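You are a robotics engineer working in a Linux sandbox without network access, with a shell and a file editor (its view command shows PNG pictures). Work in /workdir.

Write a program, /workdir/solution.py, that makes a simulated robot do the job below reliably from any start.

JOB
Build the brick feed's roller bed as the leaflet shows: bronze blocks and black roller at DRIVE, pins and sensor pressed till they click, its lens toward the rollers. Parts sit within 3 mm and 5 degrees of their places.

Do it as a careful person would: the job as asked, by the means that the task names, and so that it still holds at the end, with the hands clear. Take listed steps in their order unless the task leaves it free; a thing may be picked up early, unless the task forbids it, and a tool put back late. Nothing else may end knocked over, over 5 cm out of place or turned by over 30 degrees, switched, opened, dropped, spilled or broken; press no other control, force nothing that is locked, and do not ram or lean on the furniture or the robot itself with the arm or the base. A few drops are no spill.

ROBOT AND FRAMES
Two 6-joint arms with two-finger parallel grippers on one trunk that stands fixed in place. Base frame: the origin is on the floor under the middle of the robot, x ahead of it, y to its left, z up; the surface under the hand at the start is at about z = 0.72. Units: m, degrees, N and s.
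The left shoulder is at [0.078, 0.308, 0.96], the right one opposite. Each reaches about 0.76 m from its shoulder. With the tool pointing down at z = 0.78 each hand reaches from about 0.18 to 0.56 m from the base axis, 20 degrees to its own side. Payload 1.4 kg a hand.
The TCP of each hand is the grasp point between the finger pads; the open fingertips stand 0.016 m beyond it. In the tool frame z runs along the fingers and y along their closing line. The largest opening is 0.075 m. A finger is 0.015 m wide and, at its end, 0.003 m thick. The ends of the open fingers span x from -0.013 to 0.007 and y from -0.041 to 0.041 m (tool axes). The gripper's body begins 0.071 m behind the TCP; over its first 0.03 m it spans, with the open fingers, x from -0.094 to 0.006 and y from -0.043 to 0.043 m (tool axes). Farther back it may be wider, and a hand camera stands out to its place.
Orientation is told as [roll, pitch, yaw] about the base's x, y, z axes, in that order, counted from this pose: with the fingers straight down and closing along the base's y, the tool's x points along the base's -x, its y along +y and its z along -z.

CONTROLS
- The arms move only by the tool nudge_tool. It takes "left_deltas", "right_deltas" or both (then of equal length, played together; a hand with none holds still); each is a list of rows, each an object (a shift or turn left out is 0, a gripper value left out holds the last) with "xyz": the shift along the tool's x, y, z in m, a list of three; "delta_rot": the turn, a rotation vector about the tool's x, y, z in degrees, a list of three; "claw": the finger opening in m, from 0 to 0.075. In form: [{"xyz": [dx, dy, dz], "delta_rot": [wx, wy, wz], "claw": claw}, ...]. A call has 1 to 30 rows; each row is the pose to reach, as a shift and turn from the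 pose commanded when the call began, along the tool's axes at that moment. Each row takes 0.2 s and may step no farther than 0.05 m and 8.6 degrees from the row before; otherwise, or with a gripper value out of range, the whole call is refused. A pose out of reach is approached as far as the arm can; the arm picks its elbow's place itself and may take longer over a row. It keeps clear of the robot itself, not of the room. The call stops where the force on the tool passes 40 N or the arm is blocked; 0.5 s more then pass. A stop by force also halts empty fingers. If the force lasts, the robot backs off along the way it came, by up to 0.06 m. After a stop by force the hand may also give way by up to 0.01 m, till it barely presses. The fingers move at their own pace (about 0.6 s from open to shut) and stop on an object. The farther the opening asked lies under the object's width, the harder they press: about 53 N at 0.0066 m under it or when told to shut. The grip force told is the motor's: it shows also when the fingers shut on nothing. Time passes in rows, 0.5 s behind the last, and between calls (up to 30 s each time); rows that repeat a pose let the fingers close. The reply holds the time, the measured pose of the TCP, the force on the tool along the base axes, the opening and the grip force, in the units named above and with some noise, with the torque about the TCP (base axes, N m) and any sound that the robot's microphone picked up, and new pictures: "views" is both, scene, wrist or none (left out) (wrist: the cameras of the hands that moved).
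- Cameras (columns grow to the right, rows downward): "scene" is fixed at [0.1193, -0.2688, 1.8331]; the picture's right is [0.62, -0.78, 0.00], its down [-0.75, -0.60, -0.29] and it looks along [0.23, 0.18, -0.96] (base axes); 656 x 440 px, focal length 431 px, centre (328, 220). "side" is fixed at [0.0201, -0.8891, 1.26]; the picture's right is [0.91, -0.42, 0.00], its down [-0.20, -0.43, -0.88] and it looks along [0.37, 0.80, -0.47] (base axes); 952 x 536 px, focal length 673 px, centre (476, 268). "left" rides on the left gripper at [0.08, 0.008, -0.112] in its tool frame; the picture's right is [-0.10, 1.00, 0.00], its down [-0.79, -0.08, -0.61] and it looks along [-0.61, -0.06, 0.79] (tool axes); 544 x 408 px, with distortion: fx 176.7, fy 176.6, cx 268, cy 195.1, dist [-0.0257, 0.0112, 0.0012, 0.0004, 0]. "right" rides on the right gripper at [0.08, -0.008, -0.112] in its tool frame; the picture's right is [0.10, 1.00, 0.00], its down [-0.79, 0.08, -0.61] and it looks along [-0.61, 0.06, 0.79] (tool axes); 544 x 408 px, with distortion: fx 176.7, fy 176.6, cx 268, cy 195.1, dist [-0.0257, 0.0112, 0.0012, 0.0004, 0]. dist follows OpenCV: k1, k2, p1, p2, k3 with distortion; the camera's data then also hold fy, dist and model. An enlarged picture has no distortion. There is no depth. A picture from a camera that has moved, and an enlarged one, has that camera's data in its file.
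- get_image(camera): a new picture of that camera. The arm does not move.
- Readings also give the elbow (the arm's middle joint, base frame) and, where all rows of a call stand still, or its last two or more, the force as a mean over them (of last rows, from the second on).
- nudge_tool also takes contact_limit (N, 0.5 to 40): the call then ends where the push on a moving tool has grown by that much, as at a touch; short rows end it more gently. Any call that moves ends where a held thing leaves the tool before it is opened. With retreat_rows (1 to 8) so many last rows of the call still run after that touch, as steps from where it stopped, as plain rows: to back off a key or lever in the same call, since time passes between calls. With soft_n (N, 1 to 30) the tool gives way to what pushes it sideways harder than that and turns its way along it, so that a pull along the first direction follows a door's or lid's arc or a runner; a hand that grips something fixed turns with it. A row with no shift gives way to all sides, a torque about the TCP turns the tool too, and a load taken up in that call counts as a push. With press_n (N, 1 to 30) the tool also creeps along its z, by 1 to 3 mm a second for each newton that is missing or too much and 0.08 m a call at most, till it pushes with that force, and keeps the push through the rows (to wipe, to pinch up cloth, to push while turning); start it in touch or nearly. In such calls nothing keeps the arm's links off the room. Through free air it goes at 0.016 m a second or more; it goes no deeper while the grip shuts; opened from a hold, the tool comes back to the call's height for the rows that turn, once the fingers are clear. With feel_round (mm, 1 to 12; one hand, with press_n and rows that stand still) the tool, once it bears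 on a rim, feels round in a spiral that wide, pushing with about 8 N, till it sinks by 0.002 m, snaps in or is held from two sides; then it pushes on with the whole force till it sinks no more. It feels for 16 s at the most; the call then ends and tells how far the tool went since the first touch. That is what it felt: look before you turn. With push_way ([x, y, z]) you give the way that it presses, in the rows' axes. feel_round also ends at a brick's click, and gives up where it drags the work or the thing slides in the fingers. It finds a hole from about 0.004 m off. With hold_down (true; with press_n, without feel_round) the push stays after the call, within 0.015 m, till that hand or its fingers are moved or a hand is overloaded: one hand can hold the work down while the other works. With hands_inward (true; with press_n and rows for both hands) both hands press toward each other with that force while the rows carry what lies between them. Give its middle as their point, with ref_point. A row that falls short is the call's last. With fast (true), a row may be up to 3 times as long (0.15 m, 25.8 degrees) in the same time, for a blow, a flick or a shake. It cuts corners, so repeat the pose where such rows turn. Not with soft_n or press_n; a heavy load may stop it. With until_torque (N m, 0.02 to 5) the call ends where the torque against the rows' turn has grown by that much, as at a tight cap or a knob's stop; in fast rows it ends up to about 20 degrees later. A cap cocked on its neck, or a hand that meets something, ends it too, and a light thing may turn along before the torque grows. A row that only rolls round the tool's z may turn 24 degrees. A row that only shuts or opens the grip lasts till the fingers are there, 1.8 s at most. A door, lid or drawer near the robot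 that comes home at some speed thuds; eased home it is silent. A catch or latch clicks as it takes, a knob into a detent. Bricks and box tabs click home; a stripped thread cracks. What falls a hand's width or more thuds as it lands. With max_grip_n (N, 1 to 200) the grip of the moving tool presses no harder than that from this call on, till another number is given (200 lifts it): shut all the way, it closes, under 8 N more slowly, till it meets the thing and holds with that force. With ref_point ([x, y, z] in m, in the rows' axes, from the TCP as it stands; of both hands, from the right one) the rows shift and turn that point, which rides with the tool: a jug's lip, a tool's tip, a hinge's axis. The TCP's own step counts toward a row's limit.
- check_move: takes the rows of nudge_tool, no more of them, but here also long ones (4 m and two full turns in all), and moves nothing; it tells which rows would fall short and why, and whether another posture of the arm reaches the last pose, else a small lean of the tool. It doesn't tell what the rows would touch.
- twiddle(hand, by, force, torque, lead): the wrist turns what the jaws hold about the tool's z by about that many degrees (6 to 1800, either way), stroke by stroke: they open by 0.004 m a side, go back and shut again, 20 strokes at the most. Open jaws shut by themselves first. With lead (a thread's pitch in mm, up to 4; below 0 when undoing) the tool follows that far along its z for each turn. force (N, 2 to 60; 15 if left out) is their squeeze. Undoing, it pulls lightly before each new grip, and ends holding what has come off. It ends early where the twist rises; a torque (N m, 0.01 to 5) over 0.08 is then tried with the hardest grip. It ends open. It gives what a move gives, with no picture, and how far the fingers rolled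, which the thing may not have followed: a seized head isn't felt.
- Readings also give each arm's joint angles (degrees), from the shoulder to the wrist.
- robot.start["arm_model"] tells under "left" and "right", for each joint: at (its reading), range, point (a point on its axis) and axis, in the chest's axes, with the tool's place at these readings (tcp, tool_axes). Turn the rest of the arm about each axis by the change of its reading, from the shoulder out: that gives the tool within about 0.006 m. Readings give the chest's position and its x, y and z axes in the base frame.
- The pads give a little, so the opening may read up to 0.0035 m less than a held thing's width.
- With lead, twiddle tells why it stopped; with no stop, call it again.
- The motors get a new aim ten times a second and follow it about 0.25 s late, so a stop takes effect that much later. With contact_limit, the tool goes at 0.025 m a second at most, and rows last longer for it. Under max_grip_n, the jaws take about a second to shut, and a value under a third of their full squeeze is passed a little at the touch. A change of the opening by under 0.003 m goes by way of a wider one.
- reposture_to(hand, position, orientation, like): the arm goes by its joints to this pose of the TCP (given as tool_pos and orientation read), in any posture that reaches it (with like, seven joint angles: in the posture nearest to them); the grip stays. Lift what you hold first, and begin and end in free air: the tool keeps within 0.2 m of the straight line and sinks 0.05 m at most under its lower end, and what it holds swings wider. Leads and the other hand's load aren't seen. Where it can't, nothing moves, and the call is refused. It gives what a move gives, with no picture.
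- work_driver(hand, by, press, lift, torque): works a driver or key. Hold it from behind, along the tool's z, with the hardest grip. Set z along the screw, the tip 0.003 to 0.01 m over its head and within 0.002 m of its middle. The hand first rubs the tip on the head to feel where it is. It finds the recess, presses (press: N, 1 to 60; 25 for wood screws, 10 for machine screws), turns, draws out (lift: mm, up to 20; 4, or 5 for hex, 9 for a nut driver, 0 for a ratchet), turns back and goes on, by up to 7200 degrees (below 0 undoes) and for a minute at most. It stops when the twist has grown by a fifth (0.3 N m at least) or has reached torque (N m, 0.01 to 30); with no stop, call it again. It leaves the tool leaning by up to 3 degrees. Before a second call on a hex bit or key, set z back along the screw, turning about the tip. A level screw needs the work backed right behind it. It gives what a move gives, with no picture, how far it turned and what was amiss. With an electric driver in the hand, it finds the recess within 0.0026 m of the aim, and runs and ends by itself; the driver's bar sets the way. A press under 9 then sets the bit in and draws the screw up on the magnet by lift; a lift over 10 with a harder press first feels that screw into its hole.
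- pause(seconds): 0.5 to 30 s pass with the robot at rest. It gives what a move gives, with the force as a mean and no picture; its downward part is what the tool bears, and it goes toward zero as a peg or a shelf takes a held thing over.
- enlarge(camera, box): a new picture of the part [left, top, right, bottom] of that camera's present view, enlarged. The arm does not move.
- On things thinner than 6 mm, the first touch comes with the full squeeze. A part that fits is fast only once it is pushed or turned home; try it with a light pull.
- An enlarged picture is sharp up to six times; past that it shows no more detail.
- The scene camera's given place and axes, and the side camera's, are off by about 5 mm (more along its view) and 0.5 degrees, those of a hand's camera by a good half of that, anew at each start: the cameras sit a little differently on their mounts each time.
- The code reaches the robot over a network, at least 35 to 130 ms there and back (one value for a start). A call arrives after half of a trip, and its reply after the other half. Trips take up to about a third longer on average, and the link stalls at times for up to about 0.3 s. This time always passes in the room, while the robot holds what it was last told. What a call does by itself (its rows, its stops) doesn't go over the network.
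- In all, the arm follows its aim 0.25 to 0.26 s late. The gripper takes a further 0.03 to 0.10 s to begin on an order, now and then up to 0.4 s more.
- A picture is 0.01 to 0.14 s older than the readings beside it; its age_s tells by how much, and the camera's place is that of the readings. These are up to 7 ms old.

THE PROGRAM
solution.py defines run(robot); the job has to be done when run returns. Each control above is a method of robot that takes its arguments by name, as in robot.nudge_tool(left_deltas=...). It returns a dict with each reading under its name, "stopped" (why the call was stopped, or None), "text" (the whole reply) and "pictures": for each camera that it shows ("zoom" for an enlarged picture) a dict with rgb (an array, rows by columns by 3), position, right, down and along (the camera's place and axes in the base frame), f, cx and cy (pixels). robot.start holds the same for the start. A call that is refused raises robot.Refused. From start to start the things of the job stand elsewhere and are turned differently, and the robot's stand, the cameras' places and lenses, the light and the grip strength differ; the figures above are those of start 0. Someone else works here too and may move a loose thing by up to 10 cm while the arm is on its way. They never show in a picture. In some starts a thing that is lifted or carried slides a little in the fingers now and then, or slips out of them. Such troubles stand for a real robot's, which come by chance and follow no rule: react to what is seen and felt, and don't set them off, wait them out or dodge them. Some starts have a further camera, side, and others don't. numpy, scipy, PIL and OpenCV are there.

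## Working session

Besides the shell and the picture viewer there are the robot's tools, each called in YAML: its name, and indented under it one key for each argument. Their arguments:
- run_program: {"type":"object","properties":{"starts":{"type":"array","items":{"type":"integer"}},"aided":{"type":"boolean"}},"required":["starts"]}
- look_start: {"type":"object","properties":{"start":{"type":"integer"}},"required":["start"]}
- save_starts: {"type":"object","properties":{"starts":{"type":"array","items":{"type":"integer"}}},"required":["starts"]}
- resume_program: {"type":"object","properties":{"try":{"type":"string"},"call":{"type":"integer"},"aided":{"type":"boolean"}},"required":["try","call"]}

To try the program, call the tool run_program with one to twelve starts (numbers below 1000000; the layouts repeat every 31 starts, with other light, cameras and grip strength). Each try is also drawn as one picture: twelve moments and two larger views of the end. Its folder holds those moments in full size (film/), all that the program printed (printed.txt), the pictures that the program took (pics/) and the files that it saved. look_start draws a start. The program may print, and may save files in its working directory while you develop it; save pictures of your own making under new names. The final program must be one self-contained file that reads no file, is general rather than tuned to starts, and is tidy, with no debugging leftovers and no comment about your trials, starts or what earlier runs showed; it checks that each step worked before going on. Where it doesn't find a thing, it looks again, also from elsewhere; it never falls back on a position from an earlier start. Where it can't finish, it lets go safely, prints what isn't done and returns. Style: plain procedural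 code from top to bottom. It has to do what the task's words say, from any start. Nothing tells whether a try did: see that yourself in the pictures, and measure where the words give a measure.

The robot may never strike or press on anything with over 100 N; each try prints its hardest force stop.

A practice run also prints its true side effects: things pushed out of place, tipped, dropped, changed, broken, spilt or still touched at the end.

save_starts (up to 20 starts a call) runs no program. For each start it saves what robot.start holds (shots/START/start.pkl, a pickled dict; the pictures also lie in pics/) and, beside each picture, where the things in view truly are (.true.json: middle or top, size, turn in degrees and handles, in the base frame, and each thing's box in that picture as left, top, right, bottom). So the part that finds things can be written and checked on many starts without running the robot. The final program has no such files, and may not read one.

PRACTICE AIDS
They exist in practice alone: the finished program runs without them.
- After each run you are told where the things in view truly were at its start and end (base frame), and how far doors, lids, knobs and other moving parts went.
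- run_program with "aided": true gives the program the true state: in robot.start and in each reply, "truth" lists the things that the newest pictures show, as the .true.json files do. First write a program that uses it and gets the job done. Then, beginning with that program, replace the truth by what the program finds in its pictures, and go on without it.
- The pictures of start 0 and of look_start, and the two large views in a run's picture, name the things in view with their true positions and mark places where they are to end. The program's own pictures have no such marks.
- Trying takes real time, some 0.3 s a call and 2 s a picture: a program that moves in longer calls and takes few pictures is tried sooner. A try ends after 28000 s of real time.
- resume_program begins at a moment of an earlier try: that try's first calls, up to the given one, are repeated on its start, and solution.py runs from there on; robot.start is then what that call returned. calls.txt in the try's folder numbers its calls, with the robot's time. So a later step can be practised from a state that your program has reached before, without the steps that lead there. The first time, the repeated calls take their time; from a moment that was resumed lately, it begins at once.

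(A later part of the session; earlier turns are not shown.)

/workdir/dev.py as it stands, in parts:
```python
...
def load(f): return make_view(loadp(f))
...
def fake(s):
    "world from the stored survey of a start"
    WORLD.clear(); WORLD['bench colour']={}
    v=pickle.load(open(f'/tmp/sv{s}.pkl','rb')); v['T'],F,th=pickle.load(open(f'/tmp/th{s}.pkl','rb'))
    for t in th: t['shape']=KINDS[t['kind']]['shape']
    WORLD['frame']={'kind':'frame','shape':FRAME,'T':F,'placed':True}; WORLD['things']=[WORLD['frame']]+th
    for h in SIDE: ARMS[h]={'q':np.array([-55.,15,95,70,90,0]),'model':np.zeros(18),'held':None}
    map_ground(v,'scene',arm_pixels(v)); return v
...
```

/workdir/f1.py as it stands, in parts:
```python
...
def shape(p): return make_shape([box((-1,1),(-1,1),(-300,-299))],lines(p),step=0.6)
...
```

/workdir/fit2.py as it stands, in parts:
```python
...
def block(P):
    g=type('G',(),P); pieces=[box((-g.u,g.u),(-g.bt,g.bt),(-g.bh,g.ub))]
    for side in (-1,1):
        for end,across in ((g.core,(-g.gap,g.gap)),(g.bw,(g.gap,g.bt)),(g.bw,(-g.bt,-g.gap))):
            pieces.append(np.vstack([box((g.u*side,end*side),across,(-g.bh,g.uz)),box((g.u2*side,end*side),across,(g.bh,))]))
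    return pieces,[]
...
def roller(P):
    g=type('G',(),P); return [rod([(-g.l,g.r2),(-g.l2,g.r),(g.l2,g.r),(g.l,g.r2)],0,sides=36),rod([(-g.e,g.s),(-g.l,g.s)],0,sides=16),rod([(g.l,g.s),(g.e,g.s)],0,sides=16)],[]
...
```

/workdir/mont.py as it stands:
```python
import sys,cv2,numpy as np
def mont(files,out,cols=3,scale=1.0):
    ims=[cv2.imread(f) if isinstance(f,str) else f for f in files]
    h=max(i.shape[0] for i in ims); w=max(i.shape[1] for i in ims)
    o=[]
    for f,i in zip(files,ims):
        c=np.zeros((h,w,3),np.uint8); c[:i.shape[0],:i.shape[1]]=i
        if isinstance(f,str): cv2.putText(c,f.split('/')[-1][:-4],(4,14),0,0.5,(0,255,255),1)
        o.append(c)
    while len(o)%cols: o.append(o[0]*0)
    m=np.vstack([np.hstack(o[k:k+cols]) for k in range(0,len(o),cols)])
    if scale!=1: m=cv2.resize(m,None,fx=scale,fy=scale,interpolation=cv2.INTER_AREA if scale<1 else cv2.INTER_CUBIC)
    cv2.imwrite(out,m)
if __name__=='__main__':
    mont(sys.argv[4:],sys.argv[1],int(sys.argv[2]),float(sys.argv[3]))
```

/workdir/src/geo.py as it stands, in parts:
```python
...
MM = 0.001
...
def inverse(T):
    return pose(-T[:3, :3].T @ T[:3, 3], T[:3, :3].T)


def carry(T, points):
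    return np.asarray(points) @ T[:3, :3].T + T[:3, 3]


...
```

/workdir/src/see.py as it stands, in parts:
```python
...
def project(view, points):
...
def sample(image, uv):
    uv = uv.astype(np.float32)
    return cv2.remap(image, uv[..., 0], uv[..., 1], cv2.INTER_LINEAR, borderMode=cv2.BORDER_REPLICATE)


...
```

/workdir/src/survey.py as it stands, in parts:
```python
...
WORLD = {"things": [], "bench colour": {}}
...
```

View /workdir/pics/a.png

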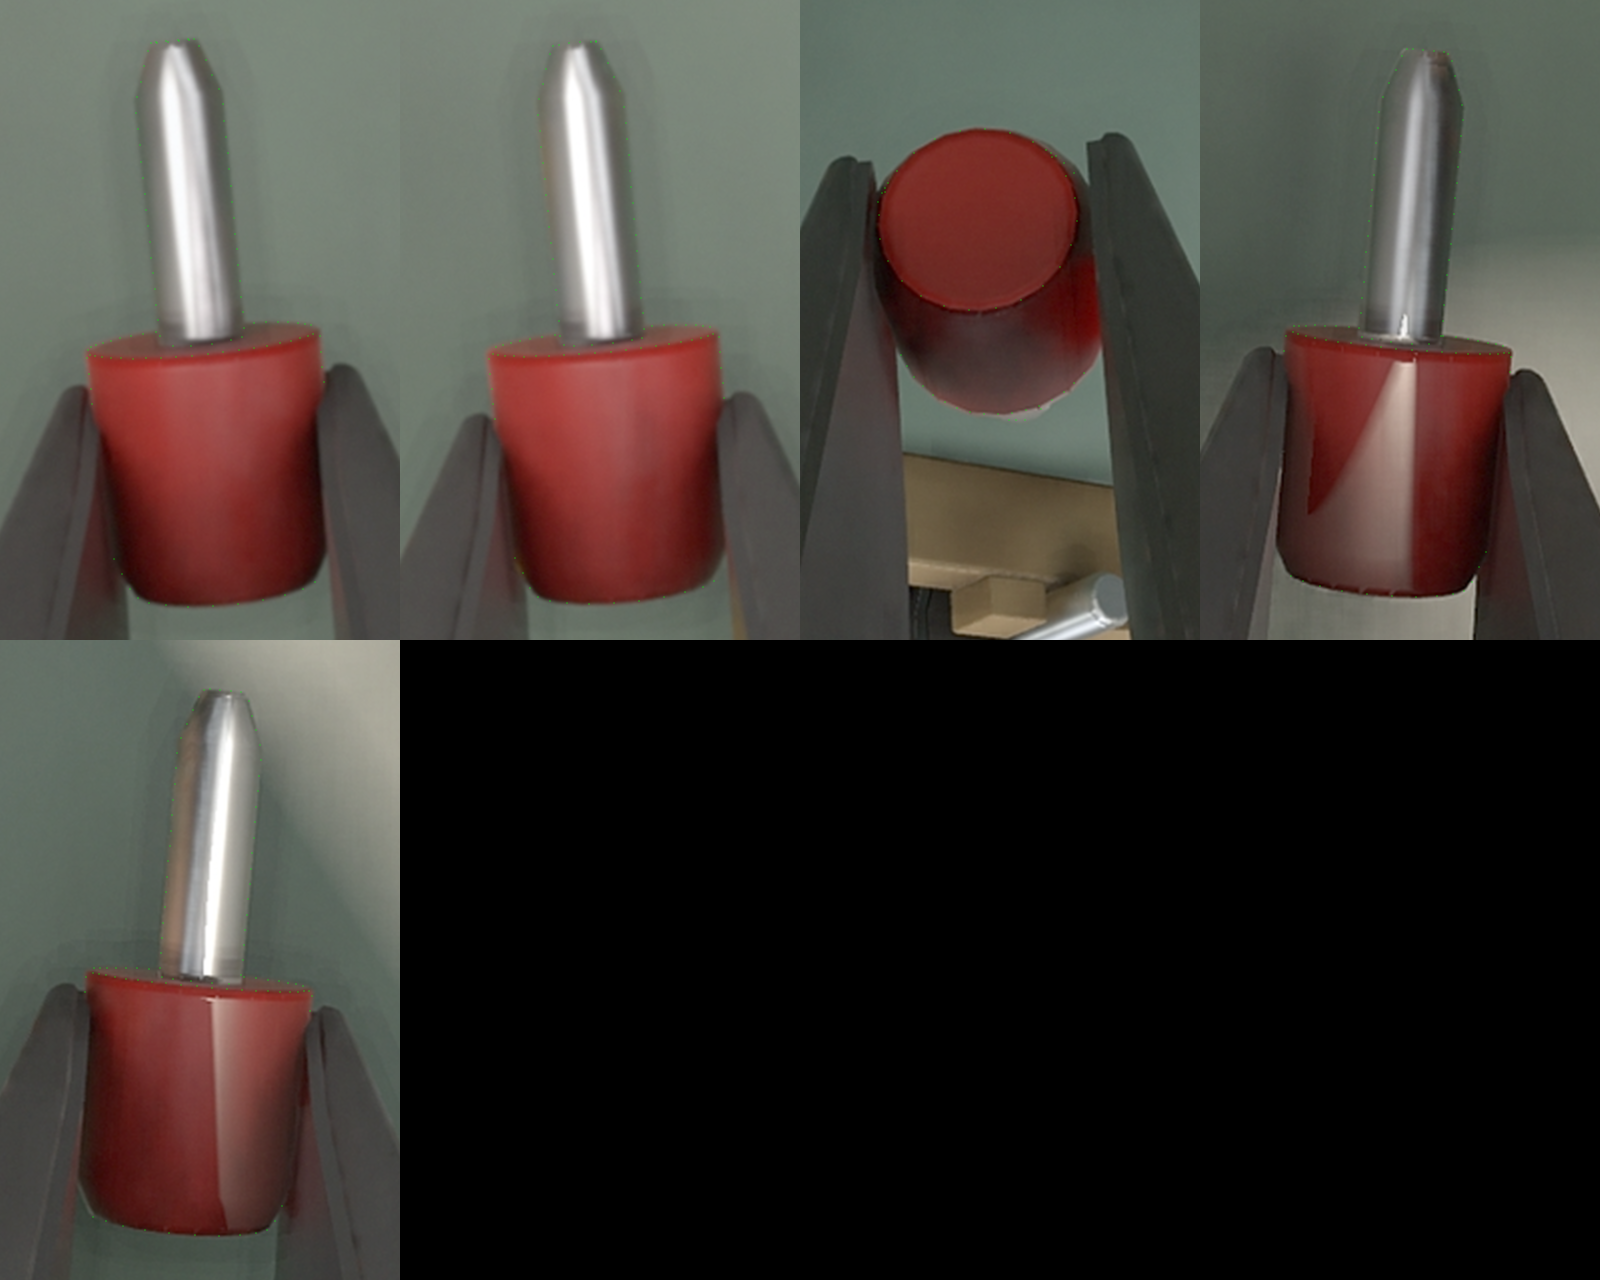

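```bash
cd /workdir; export OMP_NUM_THREADS=1; cat > x4.py <<'EOF'
exec(open('dev.py').read())
D=[]
for s in (9,8,13,7):
    R=pickle.load(open(f'runs/013_start{s}/raw.pkl','rb'))[0]; D+=[A[h][1] for c,name,k,r,A in R for h in A]
print(np.percentile(D,[0,1,50,99,100],axis=0))
ims=[]
for s in (6,9,16):
    v=fake(s); F=WORLD['frame']['T']
    for t in WORLD['things']:
        if t['kind'] in('pin','holder'): L=inverse(F)@t['T']; print(s,t['kind'],L[:3,3]/MM,L[:3,2])
    g=np.stack(np.meshgrid(np.arange(0.16,-0.16,-0.0006),np.arange(0.02,-0.22,-0.0006)),-1)[...,::-1]
    ims.append(sample(v['rgb'][:,:,::-1].copy(),project(v,carry(F,np.dstack([g,np.full(g.shape[:2],0.008)])))))
ims+=[cv2.imread(glob.glob(f)[0]) for f in ('runs/013_start7/o0493*roller.jpg','runs/013_start2/o0143*block.jpg','runs/013_start2/o0171*block.jpg')]
mont(ims,'pics/a.png',3)
import pickle
out=[]
for f in sorted(glob.glob('shots/*/pics/000_scene.true.json')):
    d=json.load(open(f)); d=d if isinstance(d,list) else d['things']
    out.append((f.split('/')[1],[round(np.hypot(t['centre'][0]-.06,t['centre'][1]-.3)*1000) for t in d if 'block' in t['name'] and np.hypot(t['centre'][0]-.06,t['centre'][1]-.3)>0.64]))
print(out)
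EOF
python x4.py
```

```text
[[-0.44 -1.55 -1.13 -2.42 -5.08 -0.53]
 [-0.3  -0.71 -0.62 -1.44 -0.61 -0.34]
 [ 0.    0.    0.    0.    0.    0.  ]
 [ 0.16  0.52  0.69  0.42  0.34  0.26]
 [ 0.35  1.05  1.1   1.56  0.51  0.57]]
6 holder [ -76.07 -484.32   10.73] [-0.05 -0.    1.  ]
6 pin [-218.46   63.84    7.73] [-0.55  0.84  0.01]
6 pin [-109.61  -82.12    7.6 ] [ 1.    0.04 -0.  ]
6 pin [-152.4   136.04    7.66] [-0.95  0.32  0.  ]
6 pin [-95.88  -8.26   8.45] [ 0.01  0.01 -1.  ]
9 holder [-140.87   27.68   12.25] [0.02 0.   1.  ]
9 pin [-236.13   22.22    7.8 ] [ 0.66  0.75 -0.01]
9 pin [-220.81  149.16    7.71] [0.63 0.78 0.01]
9 pin [-171.97  -93.8     7.59] [ 0.99 -0.16 -0.  ]
9 pin [-106.37   11.94    7.59] [-0.56 -0.83 -0.  ]
16 holder [-140.87   27.61   11.55] [0.02 0.   1.  ]
16 pin [-138.06  -71.13    7.75] [ 0.93  0.36 -0.  ]
16 pin [-225.77   32.67    7.67] [-0.55  0.84 -0.  ]
16 pin [-170.39   22.      7.57] [ 0.27 -0.96 -0.  ]
16 pin [-111.6    43.12    7.62] [ 0.21 -0.98  0.01]
[('0', [722]), ('1', [645, 710]), ('10', []), ('11', [739]), ('12', [656]), ('13', [674]), ('14', [681]), ('15', []), ('16', [716]), ('17', [643]), ('18', []), ('19', []), ('2', [641]), ('3', []), ('4', [648, 722]), ('5', [658]), ('6', []), ('7', []), ('8', [726]), ('9', [])]
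```

View /workdir/pics/a.png

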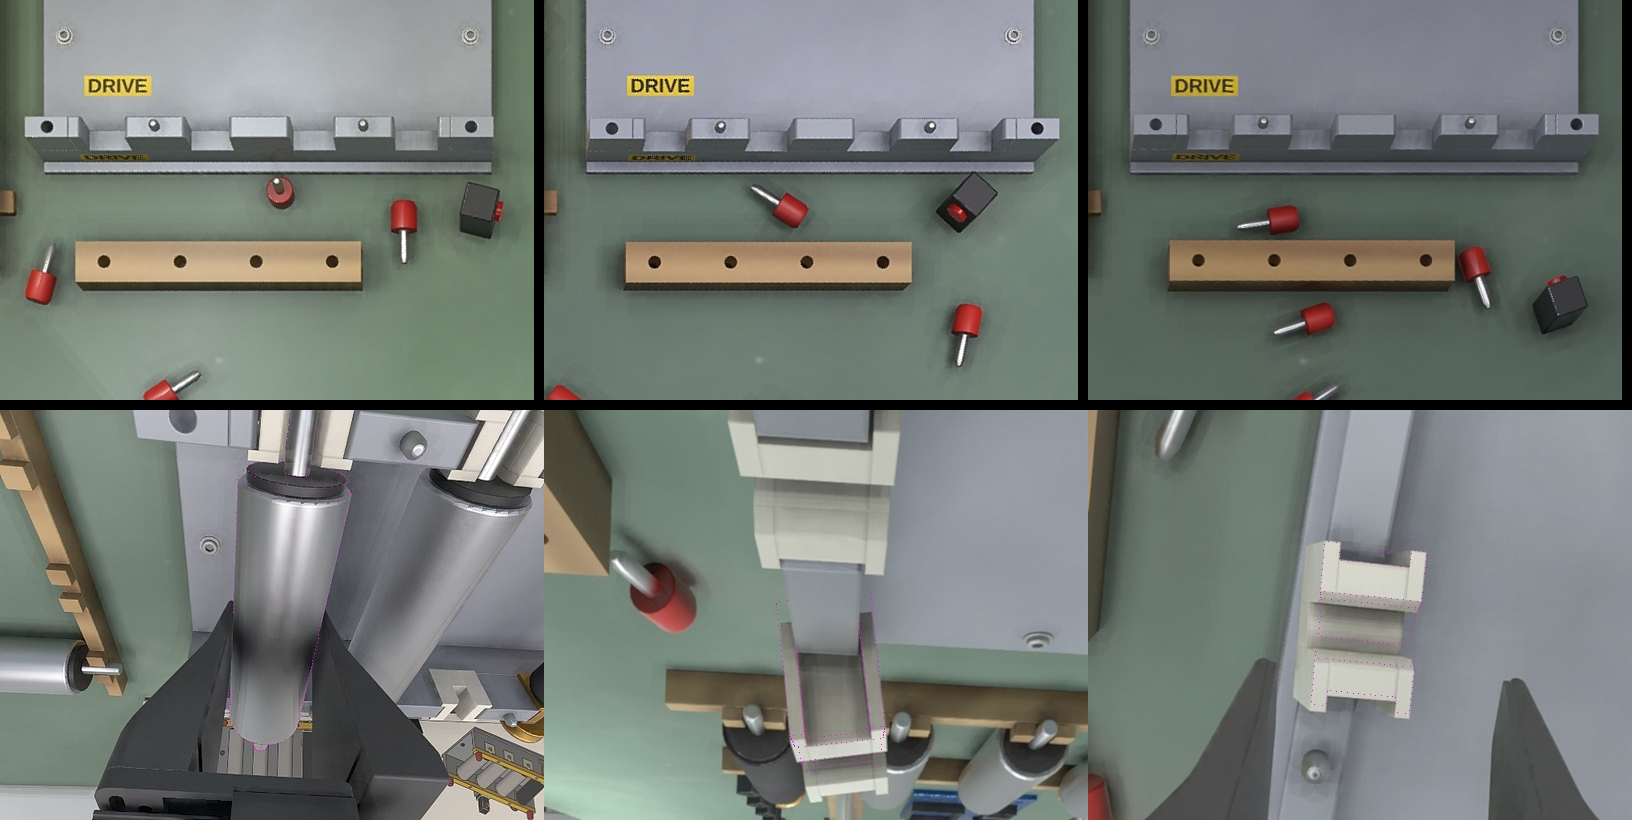

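```bash
cd /workdir && wc -l src/*.py && cat b.sh x.py && cat src/geo.py
```

```text
   56 src/arm.py
  133 src/geo.py
   60 src/hooks.py
  314 src/job.py
  226 src/motion.py
  149 src/plan.py
   70 src/room.py
   98 src/scene.py
  202 src/see.py
  211 src/survey.py
   89 src/things.py
 1608 total
#!/bin/sh
# b.sh [state file|-] [extra.py] : development build
cd /workdir; cat src/geo.py src/see.py src/arm.py src/things.py src/survey.py src/room.py src/motion.py src/scene.py src/plan.py src/job.py $2 src/hooks.py > solution.py
if [ -f "$1" ]; then echo "RESUME='$(base64 -w0 $1)'; RESUME_CALL=$(basename $1 .z | tr -d a-z)" >> solution.py; else echo "RESUME=None" >> solution.py; fi
python -m py_compile solution.py


def DEV_STEPS(steps):
    p = _N['proxy'].start['right_tool_pos']
    if any(abs(p[1] - y) < 0.0003 and abs(p[2] - z) < 0.002 for y, z in ((-0.1574, 1.013), (-0.2258, 0.9619), (-0.4295, 0.9591), (-0.4505, 0.9961))): return steps[:4]
    return ['sensor', 'bar', 'pin']
import itertools

import cv2
import numpy as np
from scipy.spatial import ConvexHull
from scipy.spatial.transform import Rotation

MM = 0.001
DEG = np.pi / 180
EX, EY, EZ = np.eye(3)


# ------------------------------------------------------------------ poses

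def pose(position=(0, 0, 0), axes=np.eye(3)):
    T = np.eye(4)
    T[:3, :3], T[:3, 3] = axes, position
    return T


def turn(axis, degrees):
    return pose(axes=Rotation.from_rotvec(np.asarray(axis, float) * degrees * DEG).as_matrix())


def shift(x=0.0, y=0.0, z=0.0):
    """A shift given in millimetres."""
    return pose(np.array([x, y, z], float) * MM)


def inverse(T):
    return pose(-T[:3, :3].T @ T[:3, 3], T[:3, :3].T)


def carry(T, points):
    return np.asarray(points) @ T[:3, :3].T + T[:3, 3]


def twist_pose(twist):
    return pose(twist[:3], Rotation.from_rotvec(twist[3:]).as_matrix())


def pose_twist(T):
    return np.r_[T[:3, 3], Rotation.from_matrix(T[:3, :3]).as_rotvec()]


def unit(v):
    return v / (np.linalg.norm(v, axis=-1, keepdims=True) + 1e-12)


# ------------------------------------------------------------------ shapes (in millimetres)

def box(x, y, z):
    return np.array(list(itertools.product(x, y, z)), float)


def rod(profile, axis=2, at=(0, 0, 0), sides=24):
    """A turned piece from (place along the axis, radius) pairs."""
    a = np.arange(sides) * 2 * np.pi / sides
    points = np.vstack([np.c_[r * np.cos(a), r * np.sin(a), np.full(sides, h)] for h, r in profile])
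    return np.roll(points, axis + 1, axis=1) + at


def ring(x, y, z, radius, sides=12):
    a = np.arange(sides + 1) * 2 * np.pi / sides
    return np.c_[x + radius * np.cos(a), y + radius * np.sin(a), np.full(sides + 1, z)]


def depth_in(shape, points):
    """Distance of points from each convex piece of a shape; below zero inside."""
    return np.maximum.reduceat(points @ shape["planes"][:, :3].T + shape["planes"][:, 3], shape["first"], axis=1)


def make_shape(pieces, lines=(), step=2.0, edges=True):
    """Convex pieces and drawn lines, with sample points along every edge that can show."""
    planes, first, rows = [], [], []
    for piece in pieces:
        hull = ConvexHull(piece * MM)
        first.append(sum(map(len, planes)))
        planes.append(hull.equations[np.unique(np.round(hull.equations, 5), axis=0, return_index=True)[1]])
        for face, others in enumerate(hull.neighbors if edges else ()):
            for corner, other in enumerate(others):
                n1, n2 = hull.equations[face, :3], hull.equations[other, :3]
                if other > face and n1 @ n2 < 0.9999:
                    rows.append((*hull.points[np.delete(hull.simplices[face], corner)], n1, n2, False))
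    for line in lines:
        rows += [(a * MM, b * MM, EZ, EZ, True) for a, b in zip(line[:-1], line[1:])]
    shape = {"planes": np.vstack(planes), "first": np.array(first), "pieces": [p * MM for p in pieces]}
    corners = np.vstack(shape["pieces"])
    shape["middle"] = (corners.min(0) + corners.max(0)) / 2
    shape["radius"] = np.linalg.norm(corners - shape["middle"], axis=1).max()
    if not edges:
        return shape
    samples = []
    for a, b, n1, n2, drawn in rows:
        count = max(1, int(np.linalg.norm(b - a) / (step * MM)))
        samples += [np.r_[a + (b - a) * (k + 0.5) / count, unit(b - a), n1, n2, drawn] for k in range(count)]
    s = np.array(samples)
    points, tangent, n1, n2, drawn = s[:, :3], s[:, 3:6], s[:, 6:9], s[:, 9:12], s[:, 12] > 0
    rounded = (n1 * n2).sum(1) > np.cos(33 * DEG)
    across = np.cross(tangent, n1)
    filled = sum(depth_in(shape, points + 0.2 * MM * (np.cos(a) * n1 + np.sin(a) * across)).min(1) < 0
                 for a in (np.arange(16) + 0.31) * np.pi / 8)
    keep = drawn | np.where(rounded, filled <= 8, (filled != 8) & (filled < 15))
    shape.update(points=points[keep], tangent=tangent[keep], n1=n1[keep], n2=n2[keep], rounded=(rounded & ~drawn)[keep])
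    return shape


def joined(things, origin):
    """One shape, told at the pose origin, from several (shape, pose) things."""
    placed = [(shape, inverse(origin) @ T) for shape, T in things]
    whole = make_shape([carry(T, piece) / MM for shape, T in placed for piece in shape["pieces"]], edges=False)
    whole.update({key: np.vstack([shape[key] @ T[:3, :3].T for shape, T in placed]) for key in ("tangent", "n1", "n2")})
    return dict(whole, points=np.vstack([carry(T, shape["points"]) for shape, T in placed]), rounded=np.hstack([shape["rounded"] for shape, _ in placed]))


def hidden(eye, points, things):
    """Which points one of the (shape, pose) things hides from the eye."""
    out = np.zeros(len(points), bool)
    for shape, T in things:
        back = inverse(T)
        e, p = carry(back, eye), carry(back, points)
        way = unit(e - p)
        to_middle = shape["middle"] - p
        near = np.flatnonzero(~out & (np.linalg.norm(np.cross(to_middle, way), axis=1) < shape["radius"]))
        if not len(near):
            continue
        normal, offset = shape["planes"][:, :3], shape["planes"][:, 3] + 0.05 * MM
        gap, rate = (p[near] + 0.4 * MM * way[near]) @ normal.T + offset, (e - p[near]) @ normal.T
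        t = -gap / np.where(np.abs(rate) < 1e-12, 1e-12, rate)
        enter = np.maximum.reduceat(np.where(rate < 0, t, 0), shape["first"], axis=1)
        leave = np.minimum.reduceat(np.where(rate >= 0, t, 1), shape["first"], axis=1)
        out[near] = (np.maximum(enter, 0) < np.minimum(leave, 1)).any(1)
    return out
```

```bash
cd /workdir && cat src/see.py src/arm.py
```

```text
# ------------------------------------------------------------------ pictures

def camera_pose(picture):
    u, _, vt = np.linalg.svd(np.c_[picture["right"], picture["down"], picture["along"]])
    return pose(picture["position"], u @ vt)


def make_view(picture, T=None):
    """A picture with the pose T that its camera is believed to have."""
    return {"rgb": picture["rgb"], "T": camera_pose(picture) if T is None else T, "dist": picture.get("dist"),
            "f": np.array([picture["f"], picture.get("fy", picture["f"])]),
            "c": np.array([picture["cx"], picture["cy"]]) - 0.5, "memo": {}}


def project(view, points):
    q = carry(inverse(view["T"]), points)
    xy = q[..., :2] / np.maximum(q[..., 2:], 1e-3)
    if view["dist"] is not None:
        k1, k2, p1, p2 = view["dist"][:4]
        x, y = np.moveaxis(np.clip(xy, -3, 3), -1, 0)
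        r2 = x * x + y * y
        radial = 1 + k1 * r2 + k2 * r2 * r2
        xy = np.stack([x * radial + 2 * p1 * x * y + p2 * (r2 + 2 * x * x),
                       y * radial + p1 * (r2 + 2 * y * y) + 2 * p2 * x * y], -1)
    return xy * view["f"] + view["c"]


def on_level(view, pixels, z):
    """Where the rays through pixels of an undistorted view meet the level z."""
    xy = (np.asarray(pixels, float) - view["c"]) / view["f"]
    rays = np.concatenate([xy, np.ones_like(xy[..., :1])], -1) @ view["T"][:3, :3].T
    return view["T"][:3, 3] + rays * (z - view["T"][2, 3]) / rays[..., 2:]


def in_view(view, uv, margin=3):
    h, w = view["rgb"].shape[:2]
    return (uv[..., 0] > margin) & (uv[..., 0] < w - 1 - margin) & (uv[..., 1] > margin) & (uv[..., 1] < h - 1 - margin)


def sample(image, uv):
    uv = uv.astype(np.float32)
    return cv2.remap(image, uv[..., 0], uv[..., 1], cv2.INTER_LINEAR, borderMode=cv2.BORDER_REPLICATE)


def tones(view):
    """The picture on a scale where dark and bright edges weigh alike."""
    if "tones" not in view["memo"]:
        view["memo"]["tones"] = 100 * np.log(cv2.GaussianBlur(view["rgb"].astype(np.float32), (0, 0), 0.7) + 60)
    return view["memo"]["tones"]


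def edge_distances(view):
    """For each of 12 directions, how far each pixel is from an edge that runs that way."""
    if "edges" not in view["memo"]:
        image = tones(view)
        gx, gy = cv2.Sobel(image, cv2.CV_32F, 1, 0) / 8, cv2.Sobel(image, cv2.CV_32F, 0, 1) / 8
        angle = 0.5 * np.arctan2(2 * (gx * gy).mean(2), (gx * gx - gy * gy).mean(2))
        size = np.sqrt((gx * gx + gy * gy).mean(2))
        floor = max(1.2, 2.6 * np.median(size))
        thin = cv2.Canny((50 * size * np.cos(angle)).astype(np.int16), (50 * size * np.sin(angle)).astype(np.int16),
                         50 * floor, 75 * floor, L2gradient=True) > 0
        maps = [cv2.distanceTransform((~(thin & (np.abs(np.sin(angle - k * np.pi / 12)) < 0.29))).astype(np.uint8),
                                      cv2.DIST_L2, 3) for k in range(12)]
        view["memo"]["edges"] = np.minimum(np.array(maps), 100)
        view["memo"]["floor"] = floor
    return view["memo"]["edges"]


def outline(view, shape, T, others, most=600):
    """The visible edge points of a shape at T: their indices, pixels, picture normals and pixel motion per twist."""
    eye = view["T"][:3, 3]
    to_eye = carry(inverse(T), eye) - shape["points"]
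    show = ~shape["rounded"] | ((to_eye * shape["n1"]).sum(1) * (to_eye * shape["n2"]).sum(1) < 0)
    show &= np.abs((unit(to_eye) * shape["tangent"]).sum(1)) < 0.97
    world = carry(T, shape["points"])
    show &= in_view(view, project(view, world)) & ((world - eye) @ view["T"][:3, 2] > 0.02)
    index = np.flatnonzero(show)
    if len(index) > 3 * most:
        index = np.sort(np.random.default_rng(0).choice(index, 3 * most, replace=False))
    index = index[~hidden(eye, world[index], [(shape, T)] + list(others))]
    index = index[np.linspace(0, len(index) - 1, min(most, len(index))).astype(int)]
    local, world = shape["points"][index], world[index]
    uv = project(view, world)
    slope = np.stack([(project(view, world + 1e-4 * axis) - uv) / 1e-4 for axis in T[:3, :3].T], -1)
    along = unit(np.einsum("nij,nj->ni", slope, shape["tangent"][index]))
    return {"index": index, "uv": uv, "normal": np.c_[-along[:, 1], along[:, 0]], "local": local,
            "motion": np.concatenate([slope, np.cross(local[:, None, :], slope)], 2)}


def edge_offsets(view, line, reach):
    """Offsets and strengths of the edges found along each normal of an outline."""
    edge_distances(view)
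    steps = np.arange(-reach - 1, reach + 1.1, 0.5)
    normal = line["normal"]
    grid = line["uv"][:, None, :] + steps[None, :, None] * normal[:, None, :]
    along = np.c_[normal[:, 1], -normal[:, 0]][:, None, :]
    profile = sum(sample(tones(view), grid + k * along) for k in (-1.0, 0.0, 1.0)) / 3
    size = np.sqrt(((profile[:, 2:] - profile[:, :-2]) ** 2).mean(2))
    a, b, c = size[:, :-2], size[:, 1:-1], size[:, 2:]
    peak = (b >= a) & (b > c) & (b > view["memo"]["floor"])
    offset = steps[2:-2] + 0.25 * (a - c) / np.minimum(a - 2 * b + c, -1e-6) * peak
    return offset, peak * b / (b + 4)


def search_pose(view, shape, T, spread, others, rng, count=1500):
    """A coarse search round T, among twists of covariance spread, for the pose whose edges lie on the picture's."""
    maps = edge_distances(view)
    line = outline(view, shape, T, others, 260)
    if len(line["uv"]) < 12:
        return T
    root = np.linalg.cholesky(spread + 1e-14 * np.eye(6))
    way = np.round(np.arctan2(line["normal"][:, 1], line["normal"][:, 0]) / (np.pi / 12)).astype(int) % 12
    reach = np.einsum("nij,jk->nik", line["motion"], root)
    size = np.sqrt((reach ** 2).sum((1, 2)).mean())
    h, w = maps.shape[1:]
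    tries = rng.normal(size=(count, 6)) * 1.2
    tries[0] = 0
    metric = np.einsum("nij,nik->jk", reach, reach) / len(reach)
    values, axes = np.linalg.eigh(metric)
    width = max(size / 3, 1.5)
    while True:
        twists = tries @ root.T
        moved = line["local"] @ Rotation.from_rotvec(twists[:, 3:]).as_matrix().transpose(0, 2, 1) + twists[:, None, :3]
        uv = np.round(project(view, carry(T, moved))).astype(int)
        gap = maps[way, np.clip(uv[..., 1], 0, h - 1), np.clip(uv[..., 0], 0, w - 1)]
        score = (in_view(view, uv, 0) / (1 + (gap / width) ** 2)).mean(1) - 0.003 * (tries ** 2).sum(1)
        order = np.argsort(-score)
        if width <= 1.5:
            return T @ twist_pose(twists[order[0]])
        best = tries[order[:count // 25]]
        width = max(width * 0.7, 1.49)
        jitter = rng.normal(size=(count, 6)) * np.minimum(0.45, 0.8 * width / np.sqrt(np.maximum(values, 1e-9))) @ axes.T
        jitter[:len(best)] = 0
        tries = np.tile(best, (25, 1)) + jitter


def refine_pose(views, shape, T, centre, spread, others, widths=(2.5, 1.5, 1.0, 0.7)):
    """Pulls the edges of a shape onto those of the views. Gives the pose, its covariance and the share of edges met."""
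    prior = np.linalg.inv(spread + 1e-14 * np.eye(6))
    share, cover = 0.0, spread
    for width in widths:
        lines = [(view, outline(view, shape, T, others)) for view in views]
        lines = [(view, line) for view, line in lines if len(line["uv"]) > 5]
        if not lines:
            return T, spread, 0.0
        J = np.vstack([np.einsum("ni,nij->nj", line["normal"], line["motion"]) for _, line in lines])
        offset, strength = map(np.vstack, zip(*[edge_offsets(view, line, int(3 * width) + 1) for view, line in lines]))
        back, step = pose_twist(inverse(T) @ centre), np.zeros(6)
        for _ in range(6):
            weight = strength * np.exp(-0.5 * ((offset - (J @ step)[:, None]) / width) ** 2)
            total = weight.sum(1)
            aim = (weight * offset).sum(1) / (total + 1e-9)
            trust = total / (total + 0.15) / width ** 2 * min(0.5, 40 / len(J) ** 0.85)
            cover = np.linalg.inv(J.T @ (J * trust[:, None]) + prior)
            step = cover @ (J.T @ (trust * aim) + prior @ back)
        T = T @ twist_pose(step)
        share = float((total > 0.15).mean())
    return T, cover, share


def locate(view, shape, T, spread, others=(), rounds=2):
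    """The pose of a shape that is expected at T, as the best of a few searches."""
    found = [refine_pose([view], shape, T, T, spread, others)]
    for seed in range(rounds):
        start = search_pose(view, shape, T, spread, others, np.random.default_rng(seed))
        found.append(refine_pose([view], shape, start, T, spread, others))
    prior = np.linalg.inv(spread + 1e-14 * np.eye(6))
    away = [pose_twist(inverse(T) @ f[0]) for f in found]
    return found[int(np.argmax([f[2] - 0.002 * a @ prior @ a for f, a in zip(found, away)]))]


def spread_of(mm, degrees):
    return np.diag(np.r_[np.broadcast_to(mm, 3) * MM, np.broadcast_to(degrees, 3) * DEG] ** 2)


def spread_in(spread, source, target):
    """A covariance of twists at the pose source, told at the pose target."""
    T = inverse(target) @ source
    R = T[:3, :3]
    A = np.block([[R, np.cross(T[:3, 3], R.T).T], [np.zeros((3, 3)), R]])
    return A @ spread @ A.T


def stitch(tiles):
    """One view from enlarged pictures of a camera that stood still."""
    views = [make_view(tile) for tile in tiles]
    T, f = views[0]["T"], views[0]["f"]
    maps = [np.diag([*f, 1]) @ T[:3, :3].T @ v["T"][:3, :3] @ np.linalg.inv([[v["f"][0], 0, v["c"][0]], [0, v["f"][1], v["c"][1]], [0, 0, 1]])
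            for v in views]
    h, w = views[0]["rgb"].shape[:2]
    corners = np.vstack([cv2.perspectiveTransform(np.float64([[(0, 0), (w - 1, h - 1)]]), H)[0] for H in maps])
    low = corners.min(0)
    size = tuple(np.ceil(corners.max(0) - low).astype(int))
    inside = np.pad(np.ones((h - 4, w - 4), np.float32), 2)
    total, weight = 0.0, 1e-6
    for v, H in zip(views, maps):
        H = np.array([[1, 0, -low[0]], [0, 1, -low[1]], [0, 0, 1]]) @ H
        share = cv2.warpPerspective(inside, H, size)[..., None]
        total, weight = total + share * cv2.warpPerspective(v["rgb"], H, size, flags=cv2.INTER_CUBIC), weight + share
    return {"rgb": np.round(total / weight).astype(np.uint8), "T": T, "f": f, "c": -low, "dist": None, "memo": {}}


# ------------------------------------------------------------------ the arms' geometry (joint angles in degrees)

SIDE = {"left": 1, "right": -1}
DOWN = np.diag([-1.0, 1.0, -1.0])
LOWEST = np.array([-100, -60, 14, -86, 8, -114])
HIGHEST = np.array([100, 110, 165, 86, 172, 114])
UPPER_ARM, FOREARM = 0.264, np.hypot(0.245, 0.06)


def chain(hand, q):
    """The tool's pose, the Jacobian per degree and the weight's torque on each joint."""
    s = SIDE[hand]
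    points = np.c_[[0.06, 0.08, 0.08, 0.325, 0.325, 0.325], np.full(6, 0.3 * s), [0.92, 0.96, 1.224, 1.284, 1.21, 1.17]]
    axes = np.array([-s * EZ, EY, EY, EY, s * EX, s * EZ])
    T = np.eye(4)
    for k, angle in enumerate(q - np.array([0, 0, 90, 90, 90, 0])):
        step = pose(points[k]) @ turn(axes[k], angle) @ pose(-points[k])
        points[k], axes[k], T = carry(T, points[k]), T[:3, :3] @ axes[k], T @ step
    T = T @ pose((0.281, 0.3 * s, 1.0437), DOWN)
    masses = [(1, points[1:3].mean(0), 1.2), (2, points[2:4].mean(0), 1.0), (3, points[4], 0.45), (5, carry(T, (-0.04, 0, -0.1)), 0.9)]
    weight = [sum(np.cross(c - points[j], -9.8 * m * EZ) @ axes[j] for k, c, m in masses if k >= j) for j in range(6)]
    return T, np.vstack([np.cross(axes, T[:3, 3] - points).T, axes.T]) * DEG, np.array(weight)


def joints_for(hand, T):
    """The joint angles for one or many tool poses, and how much longer the arm could stretch."""
    s = SIDE[hand]
    x, z = T[..., :3, 0], T[..., :3, 2]
    w = T[..., :3, 3] - 0.1663 * z - 0.044 * x - (0.06, 0.3 * s, 0.96)
    swing = np.arctan2(w[..., 1], w[..., 0])
    out = np.stack([np.cos(swing), np.sin(swing), 0 * swing], -1)
    aside = np.arcsin(np.clip(np.cross(out, z)[..., 2], -1, 1))
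    pitch = np.arctan2((z * out).sum(-1), z[..., 2]) % (2 * np.pi)
    r, h = (w * out).sum(-1) - 0.02 - 0.074 * np.sin(pitch), w[..., 2] - 0.074 * np.cos(pitch)
    span = np.hypot(r, h)
    bend = np.arccos(np.clip((span ** 2 - UPPER_ARM ** 2 - FOREARM ** 2) / (2 * UPPER_ARM * FOREARM), -1, 1))
    shoulder = np.arctan2(r, h) - np.arctan2(FOREARM * np.sin(bend), UPPER_ARM + FOREARM * np.cos(bend))
    elbow = bend + np.arctan2(0.06, 0.245)
    x0 = np.cos(pitch)[..., None] * out - np.sin(pitch)[..., None] * EZ
    roll = np.arctan2((x * np.cross(z, x0)).sum(-1), (x * x0).sum(-1))
    q = np.stack([-s * swing, shoulder, elbow, pitch - shoulder - elbow, np.pi / 2 + s * aside, -s * roll], -1)
    return q / DEG, UPPER_ARM + FOREARM - span


def read_pose(reading, hand):
    return pose(reading[hand + "_tool_pos"], Rotation.from_euler("xyz", reading[hand + "_orientation"], degrees=True).as_matrix() @ DOWN)


def read_joints(reading, hand):
    """The joint readings, with their rounding evened out by the finer reading of the tool's place."""
    q = np.delete(reading[hand + "_joint angles"], 2)
    T, J, _ = chain(hand, q)
    J = J[:3] / MM
    return q + J.T @ np.linalg.solve(J @ J.T + 4 * np.eye(3), (reading[hand + "_tool_pos"] - T[:3, 3]) / MM)
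```

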